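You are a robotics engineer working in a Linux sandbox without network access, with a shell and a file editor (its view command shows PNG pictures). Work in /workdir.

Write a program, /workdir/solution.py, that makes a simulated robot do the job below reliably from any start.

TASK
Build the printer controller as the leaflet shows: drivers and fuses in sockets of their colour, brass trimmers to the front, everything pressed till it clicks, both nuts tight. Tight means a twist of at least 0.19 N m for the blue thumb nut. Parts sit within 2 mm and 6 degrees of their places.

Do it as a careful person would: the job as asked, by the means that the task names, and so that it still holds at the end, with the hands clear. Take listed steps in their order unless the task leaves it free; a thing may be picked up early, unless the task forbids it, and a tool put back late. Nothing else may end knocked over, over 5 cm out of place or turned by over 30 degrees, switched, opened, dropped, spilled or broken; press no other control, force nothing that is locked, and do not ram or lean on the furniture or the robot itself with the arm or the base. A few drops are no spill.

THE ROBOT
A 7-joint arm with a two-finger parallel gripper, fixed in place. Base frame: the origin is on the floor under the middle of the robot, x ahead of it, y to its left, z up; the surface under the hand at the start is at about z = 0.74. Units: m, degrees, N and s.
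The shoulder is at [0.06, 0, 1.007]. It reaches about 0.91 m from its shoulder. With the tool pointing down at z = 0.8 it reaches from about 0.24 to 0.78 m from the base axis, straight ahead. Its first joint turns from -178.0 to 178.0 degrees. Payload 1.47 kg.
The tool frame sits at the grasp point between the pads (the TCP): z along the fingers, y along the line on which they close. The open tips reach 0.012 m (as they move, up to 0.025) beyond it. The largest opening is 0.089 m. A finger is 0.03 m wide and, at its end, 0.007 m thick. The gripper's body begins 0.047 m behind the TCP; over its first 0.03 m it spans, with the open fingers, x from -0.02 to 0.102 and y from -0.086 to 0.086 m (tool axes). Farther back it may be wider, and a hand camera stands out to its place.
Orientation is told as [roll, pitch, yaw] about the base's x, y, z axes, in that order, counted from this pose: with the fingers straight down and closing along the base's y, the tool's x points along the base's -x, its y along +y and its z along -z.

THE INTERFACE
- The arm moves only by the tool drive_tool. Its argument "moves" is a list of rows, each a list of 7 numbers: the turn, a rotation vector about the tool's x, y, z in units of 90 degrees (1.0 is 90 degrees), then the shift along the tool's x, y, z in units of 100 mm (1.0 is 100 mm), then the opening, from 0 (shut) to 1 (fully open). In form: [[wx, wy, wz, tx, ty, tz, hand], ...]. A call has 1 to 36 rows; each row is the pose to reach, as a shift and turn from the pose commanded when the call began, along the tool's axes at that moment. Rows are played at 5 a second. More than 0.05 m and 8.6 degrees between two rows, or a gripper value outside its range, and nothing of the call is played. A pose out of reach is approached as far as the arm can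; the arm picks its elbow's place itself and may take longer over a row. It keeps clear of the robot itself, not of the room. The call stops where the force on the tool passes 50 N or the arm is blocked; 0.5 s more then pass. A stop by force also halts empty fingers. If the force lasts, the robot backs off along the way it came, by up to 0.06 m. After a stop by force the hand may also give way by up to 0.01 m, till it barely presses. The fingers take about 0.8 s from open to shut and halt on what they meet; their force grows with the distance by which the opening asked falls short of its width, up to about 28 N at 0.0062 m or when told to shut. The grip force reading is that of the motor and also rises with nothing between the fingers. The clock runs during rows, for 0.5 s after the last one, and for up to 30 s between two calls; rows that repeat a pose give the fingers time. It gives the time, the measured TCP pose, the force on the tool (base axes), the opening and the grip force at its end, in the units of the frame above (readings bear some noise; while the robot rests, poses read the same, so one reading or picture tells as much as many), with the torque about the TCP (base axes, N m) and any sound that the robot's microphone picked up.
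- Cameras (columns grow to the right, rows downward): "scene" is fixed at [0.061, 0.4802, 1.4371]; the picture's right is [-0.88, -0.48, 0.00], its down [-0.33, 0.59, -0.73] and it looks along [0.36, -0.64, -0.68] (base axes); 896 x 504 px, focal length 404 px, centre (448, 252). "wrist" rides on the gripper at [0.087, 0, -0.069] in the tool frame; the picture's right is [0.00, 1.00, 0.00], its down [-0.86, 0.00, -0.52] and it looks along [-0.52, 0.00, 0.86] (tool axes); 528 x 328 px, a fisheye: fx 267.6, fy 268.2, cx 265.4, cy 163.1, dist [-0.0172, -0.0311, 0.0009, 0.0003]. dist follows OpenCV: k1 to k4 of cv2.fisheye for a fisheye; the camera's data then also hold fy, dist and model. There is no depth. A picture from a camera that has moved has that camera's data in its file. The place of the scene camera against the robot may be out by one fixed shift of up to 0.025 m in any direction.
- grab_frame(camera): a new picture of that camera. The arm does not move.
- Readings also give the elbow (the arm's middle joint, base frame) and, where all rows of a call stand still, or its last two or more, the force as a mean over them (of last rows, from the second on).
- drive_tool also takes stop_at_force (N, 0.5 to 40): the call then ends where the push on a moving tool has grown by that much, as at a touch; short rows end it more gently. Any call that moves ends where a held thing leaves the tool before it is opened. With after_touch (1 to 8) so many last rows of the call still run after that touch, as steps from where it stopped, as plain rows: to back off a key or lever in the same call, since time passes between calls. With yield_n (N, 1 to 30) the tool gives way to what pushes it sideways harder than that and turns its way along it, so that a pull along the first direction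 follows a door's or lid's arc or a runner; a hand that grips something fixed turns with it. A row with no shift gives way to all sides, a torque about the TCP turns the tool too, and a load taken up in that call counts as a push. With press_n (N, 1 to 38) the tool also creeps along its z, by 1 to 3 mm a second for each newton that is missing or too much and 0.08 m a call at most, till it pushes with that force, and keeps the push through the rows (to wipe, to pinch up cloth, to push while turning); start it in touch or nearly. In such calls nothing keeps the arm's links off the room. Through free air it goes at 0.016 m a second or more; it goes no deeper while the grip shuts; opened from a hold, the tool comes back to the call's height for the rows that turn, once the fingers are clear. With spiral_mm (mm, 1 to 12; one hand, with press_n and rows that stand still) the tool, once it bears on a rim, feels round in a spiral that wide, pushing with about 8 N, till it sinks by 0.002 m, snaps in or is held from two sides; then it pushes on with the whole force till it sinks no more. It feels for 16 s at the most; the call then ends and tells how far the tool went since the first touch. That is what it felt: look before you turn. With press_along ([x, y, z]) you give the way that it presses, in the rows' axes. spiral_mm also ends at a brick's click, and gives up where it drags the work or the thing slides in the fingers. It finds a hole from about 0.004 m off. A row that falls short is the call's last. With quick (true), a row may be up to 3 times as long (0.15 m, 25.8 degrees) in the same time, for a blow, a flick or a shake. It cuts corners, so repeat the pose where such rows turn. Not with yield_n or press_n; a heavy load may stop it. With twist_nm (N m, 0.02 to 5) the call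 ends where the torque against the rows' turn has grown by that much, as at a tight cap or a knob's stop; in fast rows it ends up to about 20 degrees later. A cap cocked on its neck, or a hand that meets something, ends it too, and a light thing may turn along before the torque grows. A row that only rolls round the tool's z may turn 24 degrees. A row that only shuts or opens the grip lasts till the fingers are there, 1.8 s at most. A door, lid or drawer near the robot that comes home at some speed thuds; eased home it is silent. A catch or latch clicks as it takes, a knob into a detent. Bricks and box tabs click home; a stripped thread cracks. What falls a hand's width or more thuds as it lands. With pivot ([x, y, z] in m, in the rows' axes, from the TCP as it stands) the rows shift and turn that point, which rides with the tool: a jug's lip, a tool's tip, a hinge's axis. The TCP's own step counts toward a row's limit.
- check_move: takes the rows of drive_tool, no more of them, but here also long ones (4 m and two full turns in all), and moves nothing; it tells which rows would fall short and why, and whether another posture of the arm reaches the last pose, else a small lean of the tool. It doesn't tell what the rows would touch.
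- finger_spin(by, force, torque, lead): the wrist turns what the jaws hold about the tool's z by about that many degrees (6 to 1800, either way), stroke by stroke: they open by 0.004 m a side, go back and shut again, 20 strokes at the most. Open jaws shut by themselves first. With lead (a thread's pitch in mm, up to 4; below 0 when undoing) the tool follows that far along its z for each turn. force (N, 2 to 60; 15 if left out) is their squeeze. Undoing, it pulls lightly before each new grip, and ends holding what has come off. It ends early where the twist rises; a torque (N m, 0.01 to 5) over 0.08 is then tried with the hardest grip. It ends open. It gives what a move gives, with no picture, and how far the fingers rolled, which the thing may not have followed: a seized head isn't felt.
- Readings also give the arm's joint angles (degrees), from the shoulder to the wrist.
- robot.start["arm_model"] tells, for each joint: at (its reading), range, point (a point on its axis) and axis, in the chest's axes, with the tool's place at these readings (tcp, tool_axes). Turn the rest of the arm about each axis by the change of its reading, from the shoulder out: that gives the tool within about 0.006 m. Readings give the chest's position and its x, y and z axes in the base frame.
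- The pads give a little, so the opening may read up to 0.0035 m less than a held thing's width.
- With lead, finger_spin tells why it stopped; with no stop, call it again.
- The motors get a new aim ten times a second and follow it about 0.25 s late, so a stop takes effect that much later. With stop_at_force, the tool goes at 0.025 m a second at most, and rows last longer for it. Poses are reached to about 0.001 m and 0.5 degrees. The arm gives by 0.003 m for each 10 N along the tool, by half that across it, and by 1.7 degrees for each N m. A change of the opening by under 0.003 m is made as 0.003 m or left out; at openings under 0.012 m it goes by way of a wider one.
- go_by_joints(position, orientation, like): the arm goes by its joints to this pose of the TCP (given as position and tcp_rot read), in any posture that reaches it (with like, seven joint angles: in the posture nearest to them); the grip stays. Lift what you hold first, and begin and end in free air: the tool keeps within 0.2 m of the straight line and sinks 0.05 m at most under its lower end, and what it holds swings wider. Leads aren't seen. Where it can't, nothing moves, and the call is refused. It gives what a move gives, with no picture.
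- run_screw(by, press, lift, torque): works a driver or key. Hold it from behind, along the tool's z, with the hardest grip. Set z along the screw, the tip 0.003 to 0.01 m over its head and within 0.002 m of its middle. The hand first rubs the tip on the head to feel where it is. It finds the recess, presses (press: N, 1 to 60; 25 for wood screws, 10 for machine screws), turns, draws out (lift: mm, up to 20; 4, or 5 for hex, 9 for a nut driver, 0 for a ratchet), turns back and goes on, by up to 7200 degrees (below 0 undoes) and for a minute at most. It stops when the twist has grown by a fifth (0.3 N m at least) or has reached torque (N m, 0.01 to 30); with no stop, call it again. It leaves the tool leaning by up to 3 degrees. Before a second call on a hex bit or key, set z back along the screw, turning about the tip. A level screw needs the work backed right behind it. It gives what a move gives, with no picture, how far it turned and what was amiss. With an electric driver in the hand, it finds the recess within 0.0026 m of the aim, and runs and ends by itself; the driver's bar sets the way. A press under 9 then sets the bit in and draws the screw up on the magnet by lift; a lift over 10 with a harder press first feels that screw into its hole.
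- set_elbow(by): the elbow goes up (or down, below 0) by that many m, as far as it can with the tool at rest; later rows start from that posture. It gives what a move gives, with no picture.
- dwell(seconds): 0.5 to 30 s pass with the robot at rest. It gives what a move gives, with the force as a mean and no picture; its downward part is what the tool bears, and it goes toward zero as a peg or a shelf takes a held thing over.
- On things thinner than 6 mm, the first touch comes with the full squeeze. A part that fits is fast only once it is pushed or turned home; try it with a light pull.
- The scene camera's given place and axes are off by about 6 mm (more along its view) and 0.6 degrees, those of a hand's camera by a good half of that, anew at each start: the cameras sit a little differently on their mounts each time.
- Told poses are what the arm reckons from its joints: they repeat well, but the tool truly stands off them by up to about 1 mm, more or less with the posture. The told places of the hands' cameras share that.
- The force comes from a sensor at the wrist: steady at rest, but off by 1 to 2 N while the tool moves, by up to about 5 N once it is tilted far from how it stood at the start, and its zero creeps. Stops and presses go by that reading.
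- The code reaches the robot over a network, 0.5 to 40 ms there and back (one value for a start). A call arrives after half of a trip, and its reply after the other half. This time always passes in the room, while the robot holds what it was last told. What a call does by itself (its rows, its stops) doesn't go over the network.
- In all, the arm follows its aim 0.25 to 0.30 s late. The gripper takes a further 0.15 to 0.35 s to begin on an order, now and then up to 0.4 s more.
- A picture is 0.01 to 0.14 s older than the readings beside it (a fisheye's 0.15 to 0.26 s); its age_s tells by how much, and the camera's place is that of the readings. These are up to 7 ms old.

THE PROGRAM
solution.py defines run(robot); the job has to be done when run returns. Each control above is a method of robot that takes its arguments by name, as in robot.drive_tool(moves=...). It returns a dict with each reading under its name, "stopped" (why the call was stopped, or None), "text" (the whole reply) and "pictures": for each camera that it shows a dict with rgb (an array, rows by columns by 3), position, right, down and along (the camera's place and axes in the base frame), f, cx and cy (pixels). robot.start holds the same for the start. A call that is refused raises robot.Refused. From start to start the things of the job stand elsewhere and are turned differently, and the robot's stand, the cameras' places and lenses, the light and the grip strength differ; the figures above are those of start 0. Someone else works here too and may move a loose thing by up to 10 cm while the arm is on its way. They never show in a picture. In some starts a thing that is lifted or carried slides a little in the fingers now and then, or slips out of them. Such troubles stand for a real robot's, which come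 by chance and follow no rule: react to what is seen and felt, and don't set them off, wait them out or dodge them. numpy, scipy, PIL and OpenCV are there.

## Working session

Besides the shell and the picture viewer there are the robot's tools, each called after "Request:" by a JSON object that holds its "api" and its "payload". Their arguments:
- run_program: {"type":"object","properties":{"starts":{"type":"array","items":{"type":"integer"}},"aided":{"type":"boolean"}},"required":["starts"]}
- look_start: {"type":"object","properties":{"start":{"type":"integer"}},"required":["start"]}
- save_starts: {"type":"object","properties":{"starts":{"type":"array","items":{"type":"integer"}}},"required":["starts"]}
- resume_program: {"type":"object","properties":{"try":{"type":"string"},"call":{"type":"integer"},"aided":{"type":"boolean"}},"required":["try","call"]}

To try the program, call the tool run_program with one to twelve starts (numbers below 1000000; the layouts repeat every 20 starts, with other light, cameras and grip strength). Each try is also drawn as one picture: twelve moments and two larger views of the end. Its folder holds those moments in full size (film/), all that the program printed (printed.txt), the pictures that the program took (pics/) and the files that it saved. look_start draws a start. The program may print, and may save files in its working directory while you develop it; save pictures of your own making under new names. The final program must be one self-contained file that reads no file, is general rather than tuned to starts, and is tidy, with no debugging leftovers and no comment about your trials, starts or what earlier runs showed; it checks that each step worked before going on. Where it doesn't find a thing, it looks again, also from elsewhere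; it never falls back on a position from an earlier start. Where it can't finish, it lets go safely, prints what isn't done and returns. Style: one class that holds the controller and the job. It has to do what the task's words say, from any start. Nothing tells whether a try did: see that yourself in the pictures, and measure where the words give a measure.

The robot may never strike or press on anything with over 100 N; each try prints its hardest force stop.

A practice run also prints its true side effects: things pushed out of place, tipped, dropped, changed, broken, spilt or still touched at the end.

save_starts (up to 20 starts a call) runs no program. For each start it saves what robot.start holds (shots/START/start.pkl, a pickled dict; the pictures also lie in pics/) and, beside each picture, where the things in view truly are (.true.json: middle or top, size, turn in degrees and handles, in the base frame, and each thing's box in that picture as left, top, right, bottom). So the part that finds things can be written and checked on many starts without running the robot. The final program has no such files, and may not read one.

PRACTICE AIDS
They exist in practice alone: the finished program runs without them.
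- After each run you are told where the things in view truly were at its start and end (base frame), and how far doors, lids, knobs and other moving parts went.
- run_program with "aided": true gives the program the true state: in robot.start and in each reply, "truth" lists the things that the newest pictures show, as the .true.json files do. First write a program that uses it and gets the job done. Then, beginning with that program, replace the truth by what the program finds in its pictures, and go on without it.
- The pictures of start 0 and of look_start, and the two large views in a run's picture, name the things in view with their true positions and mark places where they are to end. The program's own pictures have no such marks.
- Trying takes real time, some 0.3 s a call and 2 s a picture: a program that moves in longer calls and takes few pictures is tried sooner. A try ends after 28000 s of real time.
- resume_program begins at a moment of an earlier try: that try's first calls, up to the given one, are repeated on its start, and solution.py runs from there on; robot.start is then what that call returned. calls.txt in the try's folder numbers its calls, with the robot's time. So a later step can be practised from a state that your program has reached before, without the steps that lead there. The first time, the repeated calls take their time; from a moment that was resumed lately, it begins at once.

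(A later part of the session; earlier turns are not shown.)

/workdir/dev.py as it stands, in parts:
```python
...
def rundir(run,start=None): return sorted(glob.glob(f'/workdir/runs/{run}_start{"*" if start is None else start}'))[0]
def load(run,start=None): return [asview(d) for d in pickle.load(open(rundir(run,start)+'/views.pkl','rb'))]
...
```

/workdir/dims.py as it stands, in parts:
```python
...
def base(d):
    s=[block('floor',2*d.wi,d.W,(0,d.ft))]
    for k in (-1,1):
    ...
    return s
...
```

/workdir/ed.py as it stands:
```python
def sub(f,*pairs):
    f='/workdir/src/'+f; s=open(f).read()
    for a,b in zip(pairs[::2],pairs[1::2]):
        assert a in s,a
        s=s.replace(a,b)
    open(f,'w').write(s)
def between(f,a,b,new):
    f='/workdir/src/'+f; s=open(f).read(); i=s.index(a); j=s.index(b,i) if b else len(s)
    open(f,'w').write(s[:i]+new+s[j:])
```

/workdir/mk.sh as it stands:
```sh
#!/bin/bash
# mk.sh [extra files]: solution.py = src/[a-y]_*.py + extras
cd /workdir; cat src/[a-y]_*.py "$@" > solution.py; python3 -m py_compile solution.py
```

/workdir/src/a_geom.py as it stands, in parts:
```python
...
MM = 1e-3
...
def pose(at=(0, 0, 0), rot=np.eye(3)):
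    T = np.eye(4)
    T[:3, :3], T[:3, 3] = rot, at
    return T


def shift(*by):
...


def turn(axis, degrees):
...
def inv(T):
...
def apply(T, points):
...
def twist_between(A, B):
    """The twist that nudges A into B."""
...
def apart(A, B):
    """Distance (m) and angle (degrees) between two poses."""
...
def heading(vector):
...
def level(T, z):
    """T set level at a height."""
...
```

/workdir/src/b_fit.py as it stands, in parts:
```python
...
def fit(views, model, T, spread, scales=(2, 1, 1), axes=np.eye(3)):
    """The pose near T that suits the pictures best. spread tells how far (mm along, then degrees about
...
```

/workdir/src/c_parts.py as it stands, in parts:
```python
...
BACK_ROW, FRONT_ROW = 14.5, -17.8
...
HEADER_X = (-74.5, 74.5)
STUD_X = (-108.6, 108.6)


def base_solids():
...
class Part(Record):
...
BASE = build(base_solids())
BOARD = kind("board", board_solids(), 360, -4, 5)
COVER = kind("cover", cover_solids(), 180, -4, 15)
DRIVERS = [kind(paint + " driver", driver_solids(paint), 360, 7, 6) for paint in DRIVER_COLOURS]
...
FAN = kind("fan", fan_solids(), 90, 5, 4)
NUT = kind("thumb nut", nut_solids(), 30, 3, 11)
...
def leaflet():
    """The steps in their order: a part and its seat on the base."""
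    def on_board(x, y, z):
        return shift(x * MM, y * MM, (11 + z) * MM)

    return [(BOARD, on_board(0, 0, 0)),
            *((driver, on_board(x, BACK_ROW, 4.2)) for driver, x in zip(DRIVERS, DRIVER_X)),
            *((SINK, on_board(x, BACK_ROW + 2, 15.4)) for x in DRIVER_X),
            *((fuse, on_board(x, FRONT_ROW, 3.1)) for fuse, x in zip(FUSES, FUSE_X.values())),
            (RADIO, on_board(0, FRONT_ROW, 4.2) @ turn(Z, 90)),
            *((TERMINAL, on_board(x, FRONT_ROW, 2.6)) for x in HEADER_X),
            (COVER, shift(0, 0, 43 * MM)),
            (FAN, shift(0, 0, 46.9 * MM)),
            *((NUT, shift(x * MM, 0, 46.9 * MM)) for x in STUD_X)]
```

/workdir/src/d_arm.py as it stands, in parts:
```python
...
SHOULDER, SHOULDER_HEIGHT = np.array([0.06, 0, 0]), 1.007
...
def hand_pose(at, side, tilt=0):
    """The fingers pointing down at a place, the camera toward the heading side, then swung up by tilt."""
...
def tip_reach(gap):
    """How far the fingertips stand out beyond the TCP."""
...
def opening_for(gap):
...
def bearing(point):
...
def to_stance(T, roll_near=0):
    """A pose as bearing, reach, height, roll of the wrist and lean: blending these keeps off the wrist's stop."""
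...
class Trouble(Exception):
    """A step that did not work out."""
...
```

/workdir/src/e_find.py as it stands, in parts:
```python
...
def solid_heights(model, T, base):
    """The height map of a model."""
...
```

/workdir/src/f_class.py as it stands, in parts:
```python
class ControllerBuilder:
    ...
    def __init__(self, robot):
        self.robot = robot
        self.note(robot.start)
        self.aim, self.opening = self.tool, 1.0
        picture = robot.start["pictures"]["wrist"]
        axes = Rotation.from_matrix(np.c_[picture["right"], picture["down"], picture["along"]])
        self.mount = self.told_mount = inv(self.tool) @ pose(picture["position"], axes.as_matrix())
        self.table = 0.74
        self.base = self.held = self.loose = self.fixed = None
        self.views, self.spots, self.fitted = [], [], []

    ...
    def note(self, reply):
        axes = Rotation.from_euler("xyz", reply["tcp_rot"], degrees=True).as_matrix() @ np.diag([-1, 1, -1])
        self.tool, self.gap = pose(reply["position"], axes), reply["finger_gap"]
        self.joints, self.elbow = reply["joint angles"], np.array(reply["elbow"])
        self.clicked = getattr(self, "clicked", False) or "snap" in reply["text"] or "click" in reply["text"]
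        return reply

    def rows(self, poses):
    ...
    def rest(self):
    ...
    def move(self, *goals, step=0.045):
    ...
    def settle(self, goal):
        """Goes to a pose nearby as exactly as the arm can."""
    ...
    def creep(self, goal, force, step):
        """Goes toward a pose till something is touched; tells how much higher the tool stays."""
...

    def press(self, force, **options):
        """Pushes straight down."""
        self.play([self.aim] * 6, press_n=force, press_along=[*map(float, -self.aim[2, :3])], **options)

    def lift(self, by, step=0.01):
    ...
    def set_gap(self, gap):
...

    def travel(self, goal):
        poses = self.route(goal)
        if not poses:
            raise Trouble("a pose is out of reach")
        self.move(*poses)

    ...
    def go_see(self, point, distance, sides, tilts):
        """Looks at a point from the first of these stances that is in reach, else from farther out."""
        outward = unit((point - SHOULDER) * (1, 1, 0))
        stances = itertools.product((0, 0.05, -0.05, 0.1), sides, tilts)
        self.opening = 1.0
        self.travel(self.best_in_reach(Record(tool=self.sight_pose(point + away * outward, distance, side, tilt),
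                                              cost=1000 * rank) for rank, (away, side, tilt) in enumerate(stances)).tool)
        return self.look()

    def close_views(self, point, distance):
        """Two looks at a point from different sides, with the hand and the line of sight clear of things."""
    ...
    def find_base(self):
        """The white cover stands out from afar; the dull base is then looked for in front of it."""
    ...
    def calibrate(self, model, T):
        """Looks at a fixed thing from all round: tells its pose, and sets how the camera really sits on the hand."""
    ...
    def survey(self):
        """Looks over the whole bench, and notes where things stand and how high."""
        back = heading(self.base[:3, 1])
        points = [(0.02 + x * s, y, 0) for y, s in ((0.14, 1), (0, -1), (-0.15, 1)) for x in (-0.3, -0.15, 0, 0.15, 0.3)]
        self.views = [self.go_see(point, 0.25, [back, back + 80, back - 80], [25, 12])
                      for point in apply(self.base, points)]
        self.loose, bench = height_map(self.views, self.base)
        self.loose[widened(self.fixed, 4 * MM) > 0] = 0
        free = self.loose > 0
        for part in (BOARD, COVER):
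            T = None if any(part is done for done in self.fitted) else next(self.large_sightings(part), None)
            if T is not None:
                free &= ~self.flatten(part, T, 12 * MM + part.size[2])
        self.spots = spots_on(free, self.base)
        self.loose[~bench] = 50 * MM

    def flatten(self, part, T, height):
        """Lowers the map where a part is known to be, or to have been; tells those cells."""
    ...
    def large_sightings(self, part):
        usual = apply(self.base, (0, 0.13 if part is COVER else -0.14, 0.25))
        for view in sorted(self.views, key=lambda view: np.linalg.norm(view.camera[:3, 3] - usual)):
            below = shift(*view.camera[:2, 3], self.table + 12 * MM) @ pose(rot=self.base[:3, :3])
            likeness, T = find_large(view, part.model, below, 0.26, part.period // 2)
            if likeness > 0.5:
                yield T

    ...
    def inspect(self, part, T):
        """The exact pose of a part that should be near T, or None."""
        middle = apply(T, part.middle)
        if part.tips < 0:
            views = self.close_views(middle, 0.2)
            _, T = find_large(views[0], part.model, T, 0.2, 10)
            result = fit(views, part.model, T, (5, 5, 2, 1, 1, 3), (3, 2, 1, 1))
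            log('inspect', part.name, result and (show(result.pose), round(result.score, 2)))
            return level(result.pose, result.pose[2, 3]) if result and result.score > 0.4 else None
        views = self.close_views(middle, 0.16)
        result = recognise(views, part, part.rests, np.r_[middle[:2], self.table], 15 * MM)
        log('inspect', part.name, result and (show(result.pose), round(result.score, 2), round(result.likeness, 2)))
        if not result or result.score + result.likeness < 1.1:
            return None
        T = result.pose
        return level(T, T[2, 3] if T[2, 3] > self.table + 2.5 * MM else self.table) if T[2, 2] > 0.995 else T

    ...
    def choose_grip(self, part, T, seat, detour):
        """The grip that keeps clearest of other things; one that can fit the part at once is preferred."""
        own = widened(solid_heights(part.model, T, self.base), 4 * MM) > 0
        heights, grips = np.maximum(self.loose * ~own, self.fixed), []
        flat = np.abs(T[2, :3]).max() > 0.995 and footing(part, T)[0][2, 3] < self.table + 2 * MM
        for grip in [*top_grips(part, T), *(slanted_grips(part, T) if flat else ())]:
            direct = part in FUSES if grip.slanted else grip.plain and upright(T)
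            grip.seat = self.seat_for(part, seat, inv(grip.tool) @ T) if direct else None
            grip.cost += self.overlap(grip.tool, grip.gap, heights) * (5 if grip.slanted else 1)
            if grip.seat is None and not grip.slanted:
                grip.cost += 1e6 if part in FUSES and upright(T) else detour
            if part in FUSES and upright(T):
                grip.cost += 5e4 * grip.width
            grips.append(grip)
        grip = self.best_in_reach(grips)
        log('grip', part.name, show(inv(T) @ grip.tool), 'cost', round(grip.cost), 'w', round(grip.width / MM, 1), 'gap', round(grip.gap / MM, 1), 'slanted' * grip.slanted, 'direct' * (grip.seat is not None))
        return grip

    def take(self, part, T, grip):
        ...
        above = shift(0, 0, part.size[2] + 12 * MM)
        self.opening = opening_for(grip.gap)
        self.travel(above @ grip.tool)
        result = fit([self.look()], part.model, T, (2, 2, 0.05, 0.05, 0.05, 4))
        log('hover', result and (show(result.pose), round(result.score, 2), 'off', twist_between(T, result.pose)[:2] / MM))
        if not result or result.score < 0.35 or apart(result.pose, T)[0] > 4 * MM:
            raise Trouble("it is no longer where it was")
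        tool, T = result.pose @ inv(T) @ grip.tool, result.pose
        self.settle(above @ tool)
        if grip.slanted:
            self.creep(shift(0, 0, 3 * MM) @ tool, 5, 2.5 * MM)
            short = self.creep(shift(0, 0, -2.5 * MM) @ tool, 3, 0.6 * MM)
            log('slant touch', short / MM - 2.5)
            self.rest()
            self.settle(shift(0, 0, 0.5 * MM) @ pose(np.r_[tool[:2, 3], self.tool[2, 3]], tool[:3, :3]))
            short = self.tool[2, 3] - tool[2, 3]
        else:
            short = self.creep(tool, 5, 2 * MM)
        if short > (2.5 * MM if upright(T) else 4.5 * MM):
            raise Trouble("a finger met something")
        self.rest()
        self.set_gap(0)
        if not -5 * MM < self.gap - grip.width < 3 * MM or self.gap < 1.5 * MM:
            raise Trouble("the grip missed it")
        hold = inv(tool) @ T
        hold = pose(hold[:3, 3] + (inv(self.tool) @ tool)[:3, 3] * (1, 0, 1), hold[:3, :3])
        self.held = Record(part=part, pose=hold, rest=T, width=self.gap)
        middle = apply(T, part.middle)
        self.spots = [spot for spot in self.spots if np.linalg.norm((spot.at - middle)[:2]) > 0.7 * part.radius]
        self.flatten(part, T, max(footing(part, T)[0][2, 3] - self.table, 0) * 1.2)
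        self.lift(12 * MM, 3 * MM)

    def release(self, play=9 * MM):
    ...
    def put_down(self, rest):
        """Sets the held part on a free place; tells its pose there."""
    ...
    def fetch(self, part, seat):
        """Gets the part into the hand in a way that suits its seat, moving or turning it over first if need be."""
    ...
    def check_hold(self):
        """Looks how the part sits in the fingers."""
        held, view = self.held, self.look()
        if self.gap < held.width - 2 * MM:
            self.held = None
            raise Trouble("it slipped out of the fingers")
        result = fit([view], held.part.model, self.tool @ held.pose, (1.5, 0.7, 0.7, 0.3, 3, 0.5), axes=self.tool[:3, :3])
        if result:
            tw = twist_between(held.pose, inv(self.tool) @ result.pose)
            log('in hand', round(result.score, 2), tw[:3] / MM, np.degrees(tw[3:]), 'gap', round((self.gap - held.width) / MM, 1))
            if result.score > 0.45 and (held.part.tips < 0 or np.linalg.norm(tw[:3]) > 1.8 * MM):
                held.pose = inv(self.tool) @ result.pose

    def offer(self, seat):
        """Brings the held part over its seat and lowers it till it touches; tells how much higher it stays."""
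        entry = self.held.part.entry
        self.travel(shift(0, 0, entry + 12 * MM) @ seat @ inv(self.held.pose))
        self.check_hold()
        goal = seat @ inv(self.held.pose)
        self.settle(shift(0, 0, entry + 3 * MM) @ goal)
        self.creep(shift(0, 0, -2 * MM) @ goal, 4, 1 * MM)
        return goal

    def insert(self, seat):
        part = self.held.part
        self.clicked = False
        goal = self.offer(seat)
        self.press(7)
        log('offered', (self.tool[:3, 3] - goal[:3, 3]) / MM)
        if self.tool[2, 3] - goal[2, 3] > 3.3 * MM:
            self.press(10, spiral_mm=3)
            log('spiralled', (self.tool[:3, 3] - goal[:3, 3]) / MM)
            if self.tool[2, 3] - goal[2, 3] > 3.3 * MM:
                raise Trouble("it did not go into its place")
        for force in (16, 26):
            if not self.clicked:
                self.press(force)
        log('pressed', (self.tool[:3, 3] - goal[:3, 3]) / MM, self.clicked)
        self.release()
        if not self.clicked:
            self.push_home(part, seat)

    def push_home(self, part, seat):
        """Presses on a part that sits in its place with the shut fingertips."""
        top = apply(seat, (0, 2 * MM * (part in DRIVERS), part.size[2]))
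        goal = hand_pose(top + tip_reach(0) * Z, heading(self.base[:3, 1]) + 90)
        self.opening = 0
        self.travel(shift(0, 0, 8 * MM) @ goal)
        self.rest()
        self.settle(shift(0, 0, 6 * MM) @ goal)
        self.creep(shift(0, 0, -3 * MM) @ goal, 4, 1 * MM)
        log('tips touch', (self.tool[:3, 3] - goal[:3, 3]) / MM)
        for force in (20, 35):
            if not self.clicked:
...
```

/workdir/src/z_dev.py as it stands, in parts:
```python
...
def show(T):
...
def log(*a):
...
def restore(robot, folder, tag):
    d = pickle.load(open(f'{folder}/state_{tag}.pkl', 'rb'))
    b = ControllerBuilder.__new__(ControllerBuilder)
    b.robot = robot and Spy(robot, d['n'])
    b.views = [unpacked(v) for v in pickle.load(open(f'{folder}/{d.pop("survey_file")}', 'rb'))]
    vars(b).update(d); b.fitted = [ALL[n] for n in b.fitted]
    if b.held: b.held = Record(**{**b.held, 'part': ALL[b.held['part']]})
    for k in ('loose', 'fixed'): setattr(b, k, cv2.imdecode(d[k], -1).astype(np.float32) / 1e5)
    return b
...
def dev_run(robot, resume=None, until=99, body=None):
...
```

View /workdir/v/a.png

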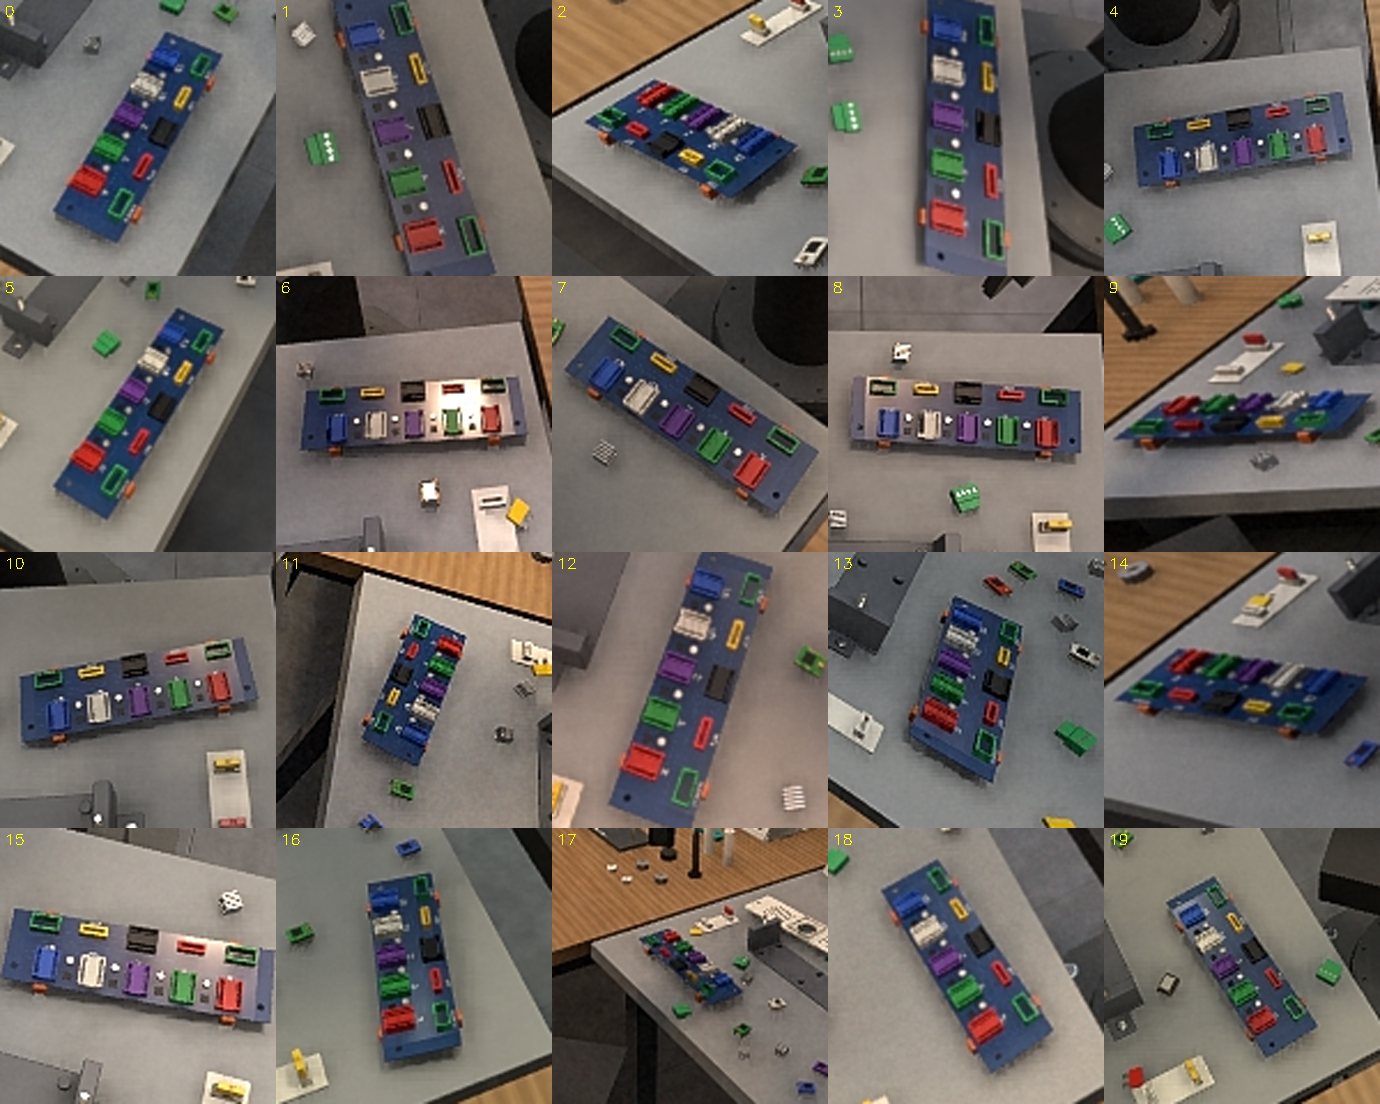

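```bash
cd /workdir; grep -h "^#" runs/013_start0/log.txt | grep -v ranked | cut -c1-150 | head -150; grep -h "^#" runs/014_start0/log.txt | grep -v ranked | cut -c1-150
```

```text
# ==== checkpoint 0 call 125 real 30 sim 0
# inspect board ([278.5, 101.9, 751.9, -0.4, -0.0, -87.9], (0.69))
# grip board [-0.0, 0.0, 17.7, 180.0, 0.0, 0.0] cost 75 w 58.0 gap 63.0  direct
# hover ([278.6, 101.9, 751.9, -0.0, -0.0, -88.0], (0.69), 'off', ([0.1, 0. ]))
# in hand 0.59 [-0.2  0.3  0.1] [ 0.1 -0.1 -0.1]
# in hand 0.57 [ 0.   0.  -0.1] [-0.2  0.1  0. ]
# offered [ 0.2 -0.2  1.3]
# pressed [-0.2  0.1 -0.8] True
# seated board 0.77 [-0.  -0.1  0.2] [-0.1  0.5  0. ]
# ==== checkpoint 1 call 185 real 64 sim 27
# inspect red driver ([310.8, -287.0, 741.0, -0.4, 0.2, -69.6], (0.81), 0.92)
# grip red driver [-0.0, 8.0, 32.3, 180.0, 0.0, 90.0] cost 364 w 15.2 gap 25.2  
# hover ([309.9, -286.7, 740.0, -0.0, -0.0, -70.8], (0.05), 'off', ([-0.8,  0.3]))
# TROUBLE red driver it is no longer where it was
# inspect red driver ([322.1, -262.5, 740.2, -0.0, -0.0, -2.5], (0.04), 0.02)
# inspect red driver ([339.9, -433.8, 739.7, -0.6, -0.0, -135.6], (0.19), 0.51)
# inspect red driver ([342.6, -447.4, 739.9, -0.0, -0.1, -80.5], (0.2), 0.36)
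# inspect red driver ([385.9, -225.7, 740.0, -0.7, 0.7, -58.1], (0.82), 0.89)
# grip red driver [0.0, 0.0, 32.3, 180.0, 0.0, 90.0] cost 0 w 15.2 gap 25.2  direct
# hover ([386.1, -225.5, 740.0, 0.0, -0.0, -57.6], (0.64), 'off', ([0.2, 0.2]))
# in hand 0.33 [-0.6 -0.  -0.3] [ 0.  -1.7 -0.1]
# in hand 0.42 [-0.6 -0.  -0.5] [-0.  -2.4  0. ]
# offered [0.5 0.4 5.6]
# spiralled [-0.7 -0.6  0.6]
# pressed [-0.7 -0.6  0.6] True
# seated red driver 0.72 [0.  0.3 0.2] [ 0.7  0.1 -0.4]
# ==== checkpoint 2 call 371 real 163 sim 110
# inspect green driver ([273.4, -48.5, 740.3, -0.5, 0.5, -100.3], (0.83), 0.86)
# grip green driver [0.0, -0.0, 32.3, 180.0, 0.0, 0.0] cost 0 w 20.3 gap 30.3  direct
# hover ([273.6, -48.4, 740.0, 0.0, -0.0, -100.6], (0.7), 'off', ([0.2, 0.1]))
# in hand 0.41 [-0.6  0.1 -0.5] [ 0. -3. -0.]
# in hand 0.67 [ 0.8 -0.   0.2] [-0.1  3.2  0.1]
# offered [ 0.5 -0.4  1.5]
# pressed [0.1 0.  0.3] True
# seated green driver 0.71 [0.1 0.3 0.1] [-0.5 -0.4 -0.3]
# ==== checkpoint 3 call 432 real 204 sim 144
# inspect purple driver ([238.8, -215.2, 740.2, 0.0, 0.5, 168.5], (0.74), 0.91)
# grip purple driver [-0.0, 0.0, 32.3, 180.0, 0.0, 180.0] cost 0 w 20.3 gap 30.3  direct
# hover ([238.7, -215.2, 740.0, -0.0, 0.0, 169.1], (0.64), 'off', ([-0.1, -0.1]))
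# in hand 0.55 [ 0.9 -0.  -0.5] [ 0.  -5.1  0.1]
# in hand 0.57 [-0.8  0.1 -0.1] [ 0.   4.2 -0.1]
# offered [0.3 0.2 1.9]
# pressed [0.3 0.2 0.7] True
# seated purple driver 0.72 [-0.2  0.1  0.4] [ 0.3 -0.1  0.4]
# ==== checkpoint 4 call 491 real 242 sim 175
# inspect white driver ([336.6, -143.0, 740.3, 1.5, 2.2, -99.1], (0.89), 0.92)
# grip white driver [0.0, 0.0, 32.3, 180.0, 0.0, 0.0] cost 0 w 20.3 gap 30.3  direct
# hover ([336.4, -143.4, 740.0, -0.0, -0.0, -99.9], (0.9), 'off', ([-0.1, -0.3]))
# in hand 0.58 [ 0.3  0.1 -0.1] [ 0.   1.7 -0. ]
# in hand 0.7 [-0.4  0.   0.1] [-0.  -0.5  0.1]
# offered [0.2 0.2 1.1]
# pressed [ 0.2  0.3 -0.2] True
# seated white driver 0.8 [0.3 0.1 0.4] [-2.2 -0.3  0.3]
# ==== checkpoint 5 call 548 real 280 sim 207
# inspect blue driver ([279.0, -130.2, 740.3, -0.6, -0.5, -49.1], (0.79), 0.87)
# grip blue driver [0.0, 0.0, 32.3, 180.0, 0.0, 0.0] cost 0 w 20.3 gap 30.3  direct
# hover ([279.0, -129.7, 740.0, 0.0, -0.0, -49.4], (0.82), 'off', ([-0.1,  0.5]))
# in hand 0.41 [ 0.2  0.1 -0.5] [ 0.  -0.3  0. ]
# in hand 0.7 [-0. -0. -0.] [-0.   0.8 -0.1]
# offered [-0.   0.2  1.7]
# pressed [0.1 0.4 0.1] True
# seated blue driver 0.67 [-0.2 -0.   0.6] [-0.3  0.3 -0. ]
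# ==== checkpoint 6 call 604 real 318 sim 239
# inspect heat sink ([279.6, -83.1, 739.7, -0.0, -2.7, 37.9], (0.9), 0.8)
# grip heat sink [0.0, -0.0, 28.3, 180.0, 0.0, 0.0] cost 0 w 13.0 gap 23.0  direct
# hover ([279.2, -83.8, 740.0, -0.0, -0.0, 38.0], (0.8), 'off', ([-0.4, -0.6]))
# in hand 0.75 [0.2 0.1 0.1] [-0.1  1.   0.2]
# in hand 0.7 [ 0.1  0.2 -0.2] [-0.  -0.3  0.1]
# offered [0.9 0.2 1.3]
# pressed [ 0.7 -0.4  0. ] True
# seated heat sink 0.83 [-0.1 -0.   0.4] [ 1.6  0.7 -0.8]
# ==== checkpoint 7 call 653 real 344 sim 262
# inspect heat sink ([574.1, -206.0, 741.3, 0.2, 0.2, 21.1], (0.64), 0.54)
# inspect heat sink ([489.9, -131.3, 739.8, 0.0, 1.4, 117.2], (0.91), 0.83)
# grip heat sink [0.0, 0.0, 28.3, 180.0, 0.0, 0.0] cost 0 w 13.0 gap 23.0  direct
# hover ([489.4, -129.8, 740.0, -0.0, -0.0, 117.1], (0.49), 'off', ([-0.5,  1.5]))
# in hand 0.55 [-0.4 -0.1  0.2] [ 0. -0. -0.]
# in hand 0.77 [-1.2  0.1 -0.4] [ 0.  -0.2 -0. ]
# offered [ 0.6 -0.3  1.4]
# pressed [ 0.6 -0.2  0.1] True
# seated heat sink 0.82 [ 0.  -0.2  0.1] [ 0.6  0.3 -0.2]
# ==== checkpoint 8 call 720 real 375 sim 293
# inspect heat sink ([574.0, -206.2, 738.4, 0.0, -1.3, 21.2], (0.72), 0.56)
# grip heat sink [0.0, 0.0, 28.3, 180.0, 0.0, 180.0] cost 0 w 13.0 gap 23.0  direct
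# hover ([573.8, -206.1, 740.0, -0.0, -0.0, 21.2], (0.8), 'off', ([-0.1,  0.1]))
# in hand 0.81 [-0.4 -0.2  0.1] [ 0.   1.1 -0.1]
# in hand 0.88 [-0.4 -0.1  0.2] [ 0.  -0.8 -0.1]
# offered [0.8 0.5 0.8]
# pressed [ 0.5  0.7 -0.4] True
# seated heat sink 0.82 [0.1 0.1 0.9] [-1.2  0.2  0.4]
# ==== checkpoint 9 call 772 real 401 sim 317
# inspect heat sink ([365.2, 44.6, 740.3, -0.4, 2.4, 108.7], (0.82), 0.79)
# grip heat sink [-0.0, 0.0, 28.3, 180.0, 0.0, 0.0] cost 0 w 13.0 gap 23.0  direct
# hover ([364.8, 45.3, 740.0, -0.0, 0.0, 108.0], (0.77), 'off', ([-0.4,  0.6]))
# in hand 0.78 [-0.3 -0.   0. ] [ 0.   1.4 -0.1]
# in hand 0.85 [-0.4  0.   0.3] [ 0.  -0.4 -0.1]
# offered [0.6 0.5 1.1]
# pressed [ 0.3  0.3 -0.3] True
# seated heat sink 0.79 [ 0.  -0.2  0.1] [-1.7 -0.1 -0. ]
# ==== checkpoint 10 call 825 real 429 sim 345
# inspect heat sink ([484.3, 77.8, 740.2, -0.4, 2.4, 133.2], (0.84), 0.84)
# grip heat sink [-0.0, -0.0, 28.3, 180.0, 0.0, 0.0] cost 0 w 13.0 gap 23.0  direct
# hover ([484.3, 78.1, 740.0, 0.0, -0.0, 134.6], (0.79), 'off', ([-0.1,  0.2]))
# in hand 0.88 [ 0.1 -0.  -0.2] [-0.   0.8  0. ]
# in hand 0.88 [ 0.1 -0.1 -0. ] [ 0.   0.1 -0. ]
# offered [0.6 0.3 1.2]
# pressed [-0.   0.5  0.1] True
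# seated heat sink 0.83 [-0.1 -0.3  0.1] [-1.3 -0.   0.4]
# ==== checkpoint 11 call 886 real 460 sim 376
# inspect red fuse ([425.5, 180.1, 745.3, -0.9, 0.4, 90.6], (0.53), 0.83)
# grip red fuse [0.0, 0.0, 35.0, 180.0, 0.0, 0.0] cost 695 w 5.0 gap 15.0  direct
# hover ([425.1, 180.0, 745.3, 0.0, 0.0, 90.0], (0.52), 'off', ([-0.4, -0.1]))
# in hand 0.5 [-0.1 -0.7  0. ] [-0.   0.3 -0.1]
# in hand 0.52 [0.2 0.4 0.1] [0.  0.8 0. ]
# offered [-0.2  0.1  6.4]
# spiralled [-1.9  1.   1.5]
# pressed [-1.9  1.   1.5] True
# seated red fuse 0.41 [0.2 0.  1.4] [-2.3 -0.9 -0.2]
# ==== checkpoint 12 call 944 real 504 sim 413
# inspect yellow fuse ([380.8, 177.0, 740.6, 0.5, 1.5, 90.3], (0.31), 0.73)
# inspect yellow fuse ([298.6, 160.2, 744.9, 73.5, -2.5, -178.5], (0.37), 0.67)
# inspect yellow fuse ([298.8, 184.4, 744.0, 71.2, -1.4, 0.9], (0.39), 0.65)
# inspect yellow fuse ([378.0, 180.1, 739.1, -0.9, -0.1, 90.4], (0.22), 0.45)
# inspect yellow fuse ([381.0, 182.6, 740.3, -0.2, -0.5, 90.6], (0.27), 0.72)
# inspect yellow fuse ([381.1, 179.7, 744.8, -1.0, 0.9, 90.4], (0.45), 0.82)
# grip yellow fuse [0.0, -0.0, 35.0, 180.0, 0.0, 0.0] cost 726 w 5.0 gap 10.0  direct
# hover ([381.2, 179.8, 744.8, -0.0, 0.0, 89.9], (0.36), 'off', ([0. , 0.1]))
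# in hand 0.41 [-0.   0.7 -0.1] [ 0.  -0.1  0.1]
# in hand 0.34 [ 0.  -0.1 -0.1] [-0.  -0.9 -0. ]
# offered [-0.6  0.5  6.2]
# spiralled [-1.2  2.3  0.8]
# pressed [-1.2  2.3  0.8] True
# seated yellow fuse 0.56 [-1.2 -0.4  1.4] [-0.9  0.4 -0.1]
# ==== checkpoint 13 call 1130 real 609 sim 500
# inspect radio module ([220.8, -69.6, 740.0, 1.1, -0.4, 70.3], (0.86), 0.83)
# grip radio module [-0.0, -8.0, 32.3, -180.0, 0.0, -90.0] cost 403 w 15.2 gap 25.2  
# hover ([220.9, -69.7, 740.0, -0.0, -0.0, 70.3], (0.66), 'off', ([ 0.1, -0.1]))
# put down [447.7, -219.0, 740.0, -0.0, -0.0, 60.0] touch -0.4005152496619999
# inspect radio module ([448.0, -218.7, 740.2, 0.5, 0.3, 60.4], (0.89), 0.83)
# grip radio module [0.0, 0.0, 32.3, 180.0, 0.0, 0.0] cost 0 w 20.3 gap 30.3  direct
# hover ([448.1, -218.6, 740.0, 0.0, 0.0, 60.7], (0.93), 'off', ([0.2, 0.1]))
# in hand 0.65 [-0.7  0.1 -0.1] [ 0.  -1.1 -0.1]
# in hand 0.69 [ 0.6 -0.  -0.3] [ 0.1  0.7 -0.1]
# offered [-0.1  0.5  4.7]
# spiralled [-1.9 -0.7  0.3]
# pressed [-1.9 -0.7  0.3] True
# seated radio module 0.78 [-0.8 -0.5  0.3] [ 2.9 -1.2 -0.5]
# ==== checkpoint 14 call 1211 real 668 sim 555
# inspect terminal block ([323.2, -47.3, 745.1, -89.0, -0.4, 0.8], (0.88), 0.86)
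# grip terminal block [0.2, -20.9, 10.9, -91.0, 0.0, 0.4] cost 300 w 21.2 gap 31.2  
# ==== checkpoint 15 call 1628 real 849 sim 43
# inspect terminal block ([458.1, -215.5, 745.8, 90.4, -1.1, -74.0], (0.86), 0.88)
# grip terminal block [0.4, 20.7, 10.3, -89.6, 0.0, 178.9] cost 300 w 21.1 gap 31.1  
# hover ([458.1, -215.7, 745.8, 90.4, -1.1, -74.3], (0.76), 'off', ([-0. , -0.2]))
# put down [337.3, -125.8, 745.9, 90.4, -1.1, 180.0] cost -874 touch -0.2
# inspect terminal block ([337.7, -126.0, 745.6, 89.7, 1.5, 179.5], (0.79), 0.85)
# grip terminal block [-0.5, 20.3, 30.8, 180.0, 29.7, 91.5] cost 0 w 21.3 gap 31.3 slanted 
# hover ([337.7, -126.1, 745.6, 89.7, 1.5, -179.8], (0.91), 'off', ([-0.1, -0.1]))
# slant touch -0.5372187431078013
# put down [494.3, 179.4, 740.1, -0.3, 0.7, -105.0] cost -979 touch 0.5
# inspect terminal block ([495.0, 179.8, 740.2, -0.9, -0.5, 76.6], (0.82), 0.84)
# grip terminal block [0.0, 0.0, 36.2, 180.0, 0.0, 0.0] cost 0 w 11.0 gap 21.0  direct
# hover ([495.0, 179.6, 740.0, -0.0, 0.0, 75.8], (0.75), 'off', ([-0. , -0.2]))
# in hand 0.21 [-0.7 -0.1  0.1] [-0. -0. -0.] gap -0.3
# offered [0.1 0.4 1. ]
# pressed [-0.1  0.7 -0.2] True
# seated terminal block 0.56 [-0.1 -0.7 -0. ] [-1.5  0.2  0.8]
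# ==== checkpoint 16 call 1744 real 949 sim 130
# inspect cover ([544.4, 10.2, 754.9, 1.4, 1.5, -91.3], (0.73))
# grip cover [-0.0, 0.0, 17.7, 180.0, 0.0, 0.0] cost 75 w 58.2 gap 63.2  direct
# hover ([543.7, 9.3, 754.4, -0.0, -0.2, -91.6], (0.7), 'off', ([-0.6, -0.9]))
# in hand 0.75 [-1.   0.1  1.7] [ 0.1 -1.4 -0.1] gap 0.0
# offered [0.9 0.  1.4]
# pressed [1.3 0.3 0.9] False
# tips touch [ 0.1 -0.4 -3. ]
# pushed [  4.   -0.9 -20.1] False
# seated cover 0.55 [0.5 0.7 0.8] [-0.1 -0.6  0. ]
# ==== checkpoint 17 call 1802 real 1000 sim 178
# inspect fan ([334.5, -194.3, 739.7, 0.1, -0.6, 8.4], (0.77), 0.86)
# grip fan [0.0, 0.0, 29.2, 180.0, 0.0, 0.0] cost 0 w 40.0 gap 50.0  direct
# hover ([334.7, -194.4, 739.9, -0.0, -0.0, 8.3], (0.81), 'off', ([ 0.1, -0.1]))
# in hand 0.5 [-0.6  0.1  0.5] [-0.  -0.3 -0.1] gap 0.0
# offered [0.7 0.1 2.2]
# pressed [0.7 0.2 1. ] True
# seated fan 0.63 [0.2 1.  1.7] [-1.9 -2.  -0.1]
# ==== checkpoint 18 call 1850 real 1037 sim 211
# inspect thumb nut ([526.0, -189.2, 740.2, -2.3, -1.0, 14.3], (0.72), 0.87)
# grip thumb nut [0.0, 0.0, 28.1, 180.0, 0.0, 30.0] cost 0 w 24.5 gap 34.5  direct
# hover ([525.7, -188.8, 740.0, 0.0, -0.0, 13.3], (0.8), 'off', ([-0.4,  0.5]))
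# in hand 0.64 [-1.4  0.1  1.2] [-0.   1.7  0. ] gap 0.0
# nut offered [ 0.1  0.5 10.2]
# ==== checkpoint nut call 1884 real 1060 sim 233
```

```bash
cd /workdir; ls runs/013_start0 | head -30; awk '{print $3,$4}' runs/013_start0/calls.txt | head -5; head -5 runs/013_start0/calls.txt; for k in check_move drive_tool dwell grab_frame set_elbow; do echo $k $(grep -c $k runs/013_start0/calls.txt); done; tail -2 runs/013_start0/calls.txt; ls v
```

```text
calls.txt
film
film.png
log.txt
pics
printed.txt
solution.py
state_0.pkl
state_1.pkl
state_10.pkl
state_11.pkl
state_12.pkl
state_13.pkl
state_14.pkl
state_15.pkl
state_2.pkl
state_3.pkl
state_4.pkl
state_5.pkl
state_6.pkl
state_7.pkl
state_8.pkl
state_9.pkl
survey_0.pkl
survey_13.pkl
survey_2.pkl
views.pkl
s check_move
s check_move
s drive_tool
s drive_tool
s dwell
1 0.0 s check_move
2 0.0 s check_move
3 5.0 s drive_tool
4 6.9 s drive_tool
5 8.2 s dwell
check_move 529
drive_tool 548
dwell 401
grab_frame 217
set_elbow 0
1694 1853.7 s drive_tool
1695 1854.4 s drive_tool
a.png
b.png
s0.png
s12.png
s18.png
s6.png
w0.png
w10.png
```

```bash
cd /workdir; cat > t.py <<'E'
from dev import *
for r in ('012','013','014'):
    vs=pickle.load(open(rundir(r)+'/views.pkl','rb'))
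    for v in vs[::9]:
        T=v['tool']; s=to_stance(T)
        print(r,v['step'],np.round(v['joints']).astype(int),'bear',round(s[0]),'r',round(s[1],2),'roll',round(s[3]))
E
python3 t.py; grep -v "^#" runs/015_start0/log.txt | cut -c1-330; grep "^#" runs/015_start0/log.txt
```

```text
012 0 [ 34 -26 -24 128 -16  52  12] bear 5 r 0.46 roll 0
012 0 [ 44   5 -12 133 -30  24  56] bear 29 r 0.52 roll -29
012 0 [ -1 -23  48 155  -3  23  50] bear 39 r 0.4 roll -39
012 0 [ 44   2 -48 151   3  27  84] bear -4 r 0.36 roll -85
012 0 [ 35 -47 -88 137 -45  38 -24] bear -48 r 0.47 roll 48
012 0 [ 12 -92 -76 144 -69  77 -25] bear -64 r 0.38 roll 65
012 0 [ 87 -28 -96 148 -47  39 120] bear -4 r 0.36 roll -86
013 0 [ 62 -53 -40 168 -35  63  53] bear 25 r 0.23 roll -25
013 1 [ 48 -26 -99 144 -42  40 -38] bear -48 r 0.38 roll 68
013 1 [ 17  -9 -24 150  -2  14  -6] bear -6 r 0.46 roll 6
013 1 [ 109 -115  -37  181  -64  120   97] bear 33 r 0.19 roll -33
013 1 [ 89 -51 -80 145 -58  64  50] bear 7 r 0.36 roll -7
013 3 [-10 -35 -51 166 -39  46 -25] bear -54 r 0.27 roll 54
013 4 [  6 -12 -37 161 -14  30  82] bear -27 r 0.31 roll -72
013 5 [  0   4 -13 145   1  31  76] bear -14 r 0.39 roll -76
013 6 [ 30 -10 -23 149  -6  41  12] bear 7 r 0.36 roll -7
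013 7 [ 10 -10  -9 149  -2  41   4] bear 2 r 0.36 roll -2
013 9 [ 23 -15 -11 160  -5  35 106] bear 12 r 0.31 roll -102
013 10 [ 20   2 -34 145   3  34  74] bear -14 r 0.39 roll -76
013 11 [ 19 -12 -21 152  -7  39 -86] bear -1 r 0.35 roll 91
013 12 [-23  -8  37 147  -6  14  20] bear 13 r 0.47 roll -13
013 12 [ 24 -52  54 166  24  42  51] bear 57 r 0.3 roll -57
013 12 [101 -24 -73 151 -35  42  58] bear 31 r 0.35 roll -32
013 13 [ 10 -61 -56 181 -56  61  30] bear -23 r 0.18 roll 3
013 14 [ 48 -61 -66 167 -60  67  34] bear -9 r 0.24 roll 9
013 14 [ 69 -43 -96 133 -54  57   8] bear -31 r 0.43 roll 31
013 14 [ 95  36 -75 133  34  51 106] bear 17 r 0.41 roll -128
013 14 [ 43  51 -90 141  62  61  74] bear -46 r 0.38 roll -119
013 15 [24 68 -7 36  7 77 80] bear 22 r 0.72 roll -82
014 15 [108  16 -75 134   4  21  32] bear 30 r 0.52 roll -29
014 15 [ 119   96 -111  133   83   98  -14] bear 36 r 0.43 roll -36
014 15 [-24 -22   0 165   0  36 -24] bear -24 r 0.28 roll 24
014 16 [-138    6  138  150  -13   15   12] bear 2 r 0.44 roll -2
014 17 [-131   11  126  149  -14   38    7] bear -4 r 0.36 roll 4
1885 press<body 6 4 423.9 83.8 822.3 [-0.1, -2.0, -180.0] F [-4.0, -2.7, 5.2] g 24.4 q7 16
1887 picture 0 body<dev_run<<module>
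1888 body<dev_run finger_spin 1080 15 0.25 0.8 424.8 83.8 820.1 [1.4, 1.4, 39.4] F [0.9, -0.3, 0.0] g 37.6 q7 159 fingers rolled: 1040.0 strokes: 7
1890 picture 1 body<dev_run<<module>
1891 body<dev_run finger_spin 1080 15 0.25 0.8 423.8 83.5 819.1 [1.4, 1.3, 38.5] F [1.1, -0.6, 0.2] g 37.6 q7 160 fingers rolled: 900.0 strokes: 6
1893 picture 2 body<dev_run<<module>
1894 body<dev_run finger_spin 1080 15 0.25 0.8 423.7 83.3 818.2 [-1.4, -1.3, -136.0] F [1.0, -0.6, -0.2] g 37.6 q7 5 fingers rolled: 223.0 strokes: 4 stopped: the twist at the wrist rose to the torque asked for
1896 picture 3 body<dev_run<<module>
1897 body<dev_run finger_spin 1080 15 0.25 0.8 423.3 83.0 818.1 [-1.1, -1.4, -139.6] F [0.8, -0.5, 0.2] g 37.6 q7 8 fingers rolled: 1.0 strokes: 2 stopped: the twist at the wrist rose to the torque asked for
1899 picture 4 body<dev_run<<module>
1900 body<dev_run finger_spin 1080 15 0.25 0.8 424.4 83.3 817.6 [0.7, -1.9, 157.4] F [0.7, -0.8, 0.3] g 36.3 q7 58 fingers rolled: 60.0 strokes: 4 stopped: the twist at the wrist rose to the torque asked for
1902 picture 5 body<dev_run<<module>
1903 lift<body 5 424.0 83.6 858.3 [0.6, -1.8, 157.4] F [0.8, -0.7, -0.1] g 36.3 q7 59
1904 body<dev_run set_elbow 0.2 423.9 83.6 857.8 [0.7, -1.9, 157.4] F [0.6, -0.8, 0.0] g 36.3 q7 40 out of reach, approached as far as the arm can: row 1
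1905 body<dev_run set_elbow 0.2 424.0 83.6 858.0 [0.7, -1.9, 157.4] F [0.7, -0.7, 0.2] g 36.3 q7 40 out of reach, approached as far as the arm can: row 1
1906 body<dev_run set_elbow 0.2 424.0 83.6 858.0 [0.7, -1.9, 157.4] F [0.8, -0.7, 0.0] g 36.3 q7 40 out of reach, approached as far as the arm can: row 1
1909 travel<close_views 4 401.2 96.3 856.9 [-0.2, 0.0, 150.4] F [0.9, -0.7, 0.0] g 88.8 q7 54
1911 picture 6 close_views<body<dev_run
1914 travel<close_views 17 410.0 62.4 856.8 [-0.1, 0.0, -120.1] F [0.7, -0.6, -0.1] g 88.8 q7 -35
1916 picture 7 close_views<body<dev_run
# spin [-97.   6. 109. 146.  -8.  38. 159.] [ 108.1  -18.2 1299.9] T [0.03, 0.12, 0.01]
# spin [-96.   6. 108. 146.  -8.  38. 160.] [ 107.9  -19.  1300.1] T [0.06, 0.15, 0.02]
# spin [-80.  38.  92. 143. -50.  53.   5.] [ 144.2 -167.9 1238. ] T [0.08, 0.14, 0.02]
# spin [-80.  37.  92. 143. -49.  52.   8.] [ 142.9 -162.9 1241.8] T [0.05, 0.12, 0.03]
# spin [-82.  21.  92. 145. -31.  43.  58.] [ 127.1  -92.8 1282. ] T [0.09, 0.09, 0.01]
# elbow [-130.    9.  142.  144.   -7.   45.   41.] [  81.   -24.2 1302.9] T [0.1, 0.07, 0.02]
# elbow [-130.    9.  142.  144.   -7.   45.   41.] [  81.1  -24.9 1303.2] T [0.08, 0.09, 0.02]
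# elbow [-130.    9.  142.  144.   -7.   45.   41.] [  81.1  -24.9 1303.2] T [0.08, 0.1, 0.02]
```

```bash
cd /workdir; cat > t.py <<'E'
from ed import *
sub('c_parts.py',
'on_board(x, FRONT_ROW, 3.1)','on_board(x, FRONT_ROW, 4.2)',
'(COVER, shift(0, 0, 43 * MM))','(COVER, shift(0, 0, 43.8 * MM))',
'(FAN, shift(0, 0, 46.9 * MM))','(FAN, shift(0, 0, 48 * MM))',
'shift(x * MM, 0, 46.9 * MM)','shift(x * MM, 0, 48 * MM)',
'STUD_X = (-108.6, 108.6)','STUD_X = (-108.6, 108.6)\nSTAND = 12 * MM\nNUT_PITCH, NUT_TWIST = 1.4, 0.25')
f='f_class.py'
sub(f,'''        self.robot = robot
        self.note(robot.start)''','''        self.robot, self.clicked = robot, False
        self.note(robot.start)''',
'''self.views, self.spots, self.fitted = [], [], []''','''self.views, self.spots, self.fitted, self.bad_grips = [], [], [], []''',
'''self.clicked = getattr(self, "clicked", False) or "snap" in reply["text"] or "click" in reply["text"]''',
'''self.clicked |= any(sound in reply["text"] for sound in ("snap", "click"))''',
'''    def press(self, force, **options):''','''    def feel(self, goal):
        """Goes down to where a touch is due, at a pose or just under it."""
        if self.creep(shift(0, 0, -5 * MM) @ goal, 4, 1 * MM) < 1 * MM:
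            raise Trouble("nothing was felt at its place")

    def press(self, force, **options):''',
'''    def travel(self, goal):
        poses''','''    def raise_elbow(self):
        if self.elbow[2] < SHOULDER_HEIGHT + 0.17:
            self.note(self.robot.set_elbow(by=0.2))
            self.rest()

    def travel(self, goal):
        poses''',
'''        self.opening = 1.0
        self.travel(self.best''','''        self.opening = 1.0
        self.raise_elbow()
        self.travel(self.best''',
'''        self.opening = 1.0
        for _ in range(2):
            options''','''        self.opening = 1.0
        for _ in range(2):
            self.raise_elbow()
            options''',
'self.table + 12 * MM) @ pose','self.table + STAND) @ pose',
'self.flatten(part, T, 12 * MM + part.size[2])','self.flatten(part, T, STAND + part.size[2])',
'''any(part is done for done in self.fitted)''','''part in self.fitted''',
'''            log('inspect', part.name, result and (show(result.pose), round(result.score, 2)))
            return level(result.pose, result.pose[2, 3]) if result and result.score > 0.4 else None
''','''            log('inspect', part.name, result and (show(result.pose), round(result.score, 2)))
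            if not result or result.score < 0.4:
                return None
            T = result.pose
            for z in self.table, self.table + STAND:
                if abs(T[2, 3] - z) < 5 * MM and T[2, 2] > 0.998:
                    return fit(views, part.model, level(T, z), (2, 2, 0.05, 0.05, 0.05, 2)).pose
            return T
''',
'''            grips.append(grip)
''','''            grip.cost += sum(2000 for tool in self.bad_grips if np.all(np.less(apart(tool, grip.tool), (5 * MM, 10))))
            grips.append(grip)
''',
'''        self.settle(above @ tool)
''','''        self.settle(above @ tool)
        self.bad_grips.append(tool)
''',
'''        hold = inv(tool) @ T
''','''        self.bad_grips.pop()
        hold = inv(tool) @ T
''',
'''            if result.score > 0.45 and (held.part.tips < 0 or np.linalg.norm(tw[:3]) > 1.8 * MM):
''','''            if result.score > 0.45 and np.linalg.norm(tw[:3]) > 2.2 * MM:
''')
between(f,'    def offer(self, seat):',None,'''    def offer(self, seat):
        """Brings the held part over its seat and lowers it till it touches; tells the tool's pose for the seat."""
        entry = self.held.part.entry
        self.travel(shift(0, 0, entry + 12 * MM) @ seat @ inv(self.held.pose))
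        self.check_hold()
        goal = seat @ inv(self.held.pose)
        self.settle(shift(0, 0, entry + 3 * MM) @ goal)
        self.feel(goal)
        return goal

    def insert(self, seat):
        """Puts the held part in its place and presses it till it clicks. The cover has no catch."""
        part, self.clicked = self.held.part, False
        goal = self.offer(seat)
        self.press(7)
        log('offered', (self.tool[:3, 3] - goal[:3, 3]) / MM)
        if self.tool[2, 3] - goal[2, 3] > 3 * MM and not self.clicked:
            self.press(10, spiral_mm=3)
            log('spiralled', (self.tool[:3, 3] - goal[:3, 3]) / MM)
            if self.tool[2, 3] - goal[2, 3] > 3.3 * MM and not self.clicked:
                raise Trouble("it did not go into its place")
        for force in (16, 26):
            if not self.clicked and part is not COVER:
                self.press(force)
        log('pressed', (self.tool[:3, 3] - goal[:3, 3]) / MM, self.clicked)
        self.release()
        if not self.clicked and not self.sits(part, seat):
            raise Trouble("it does not sit in its place")
        if not self.clicked and part is not COVER:
            self.push_home(part, seat)

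    def sits(self, part, seat):
        """Whether a part is seen at its seat."""
        views = self.close_views(apply(seat, part.middle), 0.16)
        result = fit(views, part.model, seat, (2, 2, 2, 2, 2, 3))
        if result: log('sits', part.name, round(result.score, 2), twist_between(seat, result.pose)[:3] @ self.base[:3, :3] / MM, np.degrees(twist_between(seat, result.pose)[3:]))
        return bool(result) and result.score > 0.35 and apart(result.pose, seat)[0] < 3.5 * MM

    def push_home(self, part, seat):
        """Presses on a part that sits in its place with the shut fingertips."""
        top = apply(seat, (0, -2 * MM, 1.6 * MM) if part is BOARD else (0, 2 * MM * (part in DRIVERS), part.size[2]))
        goal = hand_pose(top + tip_reach(0) * Z, heading(self.base[:3, 1]) + 90)
        self.opening = 0
        self.travel(shift(0, 0, 15 * MM) @ goal)
        self.rest()
        self.settle(shift(0, 0, 10 * MM) @ goal)
        self.feel(goal)
        log('tips touch', (self.tool[:3, 3] - goal[:3, 3]) / MM)
        for force in (20, 35):
            if not self.clicked:
                self.press(force)
        log('pushed', (self.tool[:3, 3] - goal[:3, 3]) / MM, self.clicked)
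        self.lift(30 * MM)
        if not self.clicked:
            raise Trouble("it did not click")

    def screw_on(self, seat):
        """Sets the held nut on its stud and turns it down till the twist tells that it is tight."""
        goal = self.offer(seat)
        self.press(4)
        log('nut offered', (self.tool[:3, 3] - goal[:3, 3]) / MM)
        self.held, tight = None, False
        for _ in range(4):
            reply = self.note(self.robot.finger_spin(by=1080, force=15, torque=NUT_TWIST, lead=NUT_PITCH))
            log('spun', (self.tool[:3, 3] - goal[:3, 3]) / MM, reply['stopped'])
            if tight := "rose to the torque" in reply["text"]:
                break
        self.aim, self.opening = self.tool, opening_for(self.gap)
        self.lift(30 * MM)
        if not self.sits(NUT, seat) or not tight:
            raise Trouble("it did not come tight on the cover")

    def recover(self):
        """Frees the hand, setting down whatever it holds."""
        self.rest()
        if self.held and self.gap > self.held.width - 2 * MM:
            self.lift(30 * MM)
            self.put_down(self.held.rest)
        else:
            self.held = None
            self.set_gap(self.gap + 6 * MM)
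            self.lift(30 * MM)

    def fit_part(self, part, seat):
        for _ in range(4):
            try:
                (self.screw_on if part is NUT else self.insert)(self.fetch(part, seat))
                self.fitted.append(part)
                self.fixed = np.maximum(self.fixed, solid_heights(part.model, seat, self.base))
                return
            except Trouble as trouble:
                print(f"{part.name}: {trouble}")
                log('TROUBLE', part.name, trouble)
                self.recover()
        raise Trouble(f"the {part.name} is not fitted")

    def prepare(self):
        self.base = self.calibrate(BASE, self.find_base())
        self.fixed = solid_heights(BASE, self.base, self.base)
        self.survey()
''')
sub('z_dev.py',"    vars(b).update(d);","    b.bad_grips = []; vars(b).update(d);")
E
python3 t.py
cat > x1.py <<'E'
def run(robot):
    def body(b):
        seats = [b.base @ s for p, s in leaflet()[-2:]]
        for seat in seats:
            b.fit_part(NUT, seat); log('done')
        # torque experiment on the last nut
        seat = seats[-1]
        goal = hand_pose(seat[:3, 3] + (tip_reach(0.0245) + 0.003) * Z, bearing(seat[:3, 3]))
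        b.opening = opening_for(0.035); b.travel(shift(0, 0, 0.02) @ goal); b.move(goal, step=0.005); b.set_gap(0)
        b.rest()
        for k in range(8):
            o = b.note(b.robot.drive_tool(moves=b.rows([b.aim @ turn(Z, a) for a in (0.5, 1, 1, 1, 1)]))); b.aim = b.aim @ turn(Z, 1)
            log('twist', o['tcp_rot'], o['torque'], o['finger_gap'])
            if abs(o['torque'][2]) > 0.3: break
        b.set_gap(0.035); b.lift(0.05)
    dev_run(robot, resume=('014_start0', 17+1), body=body)
E
./mk.sh src/z_dev.py x1.py
```

```text
(no output)
```

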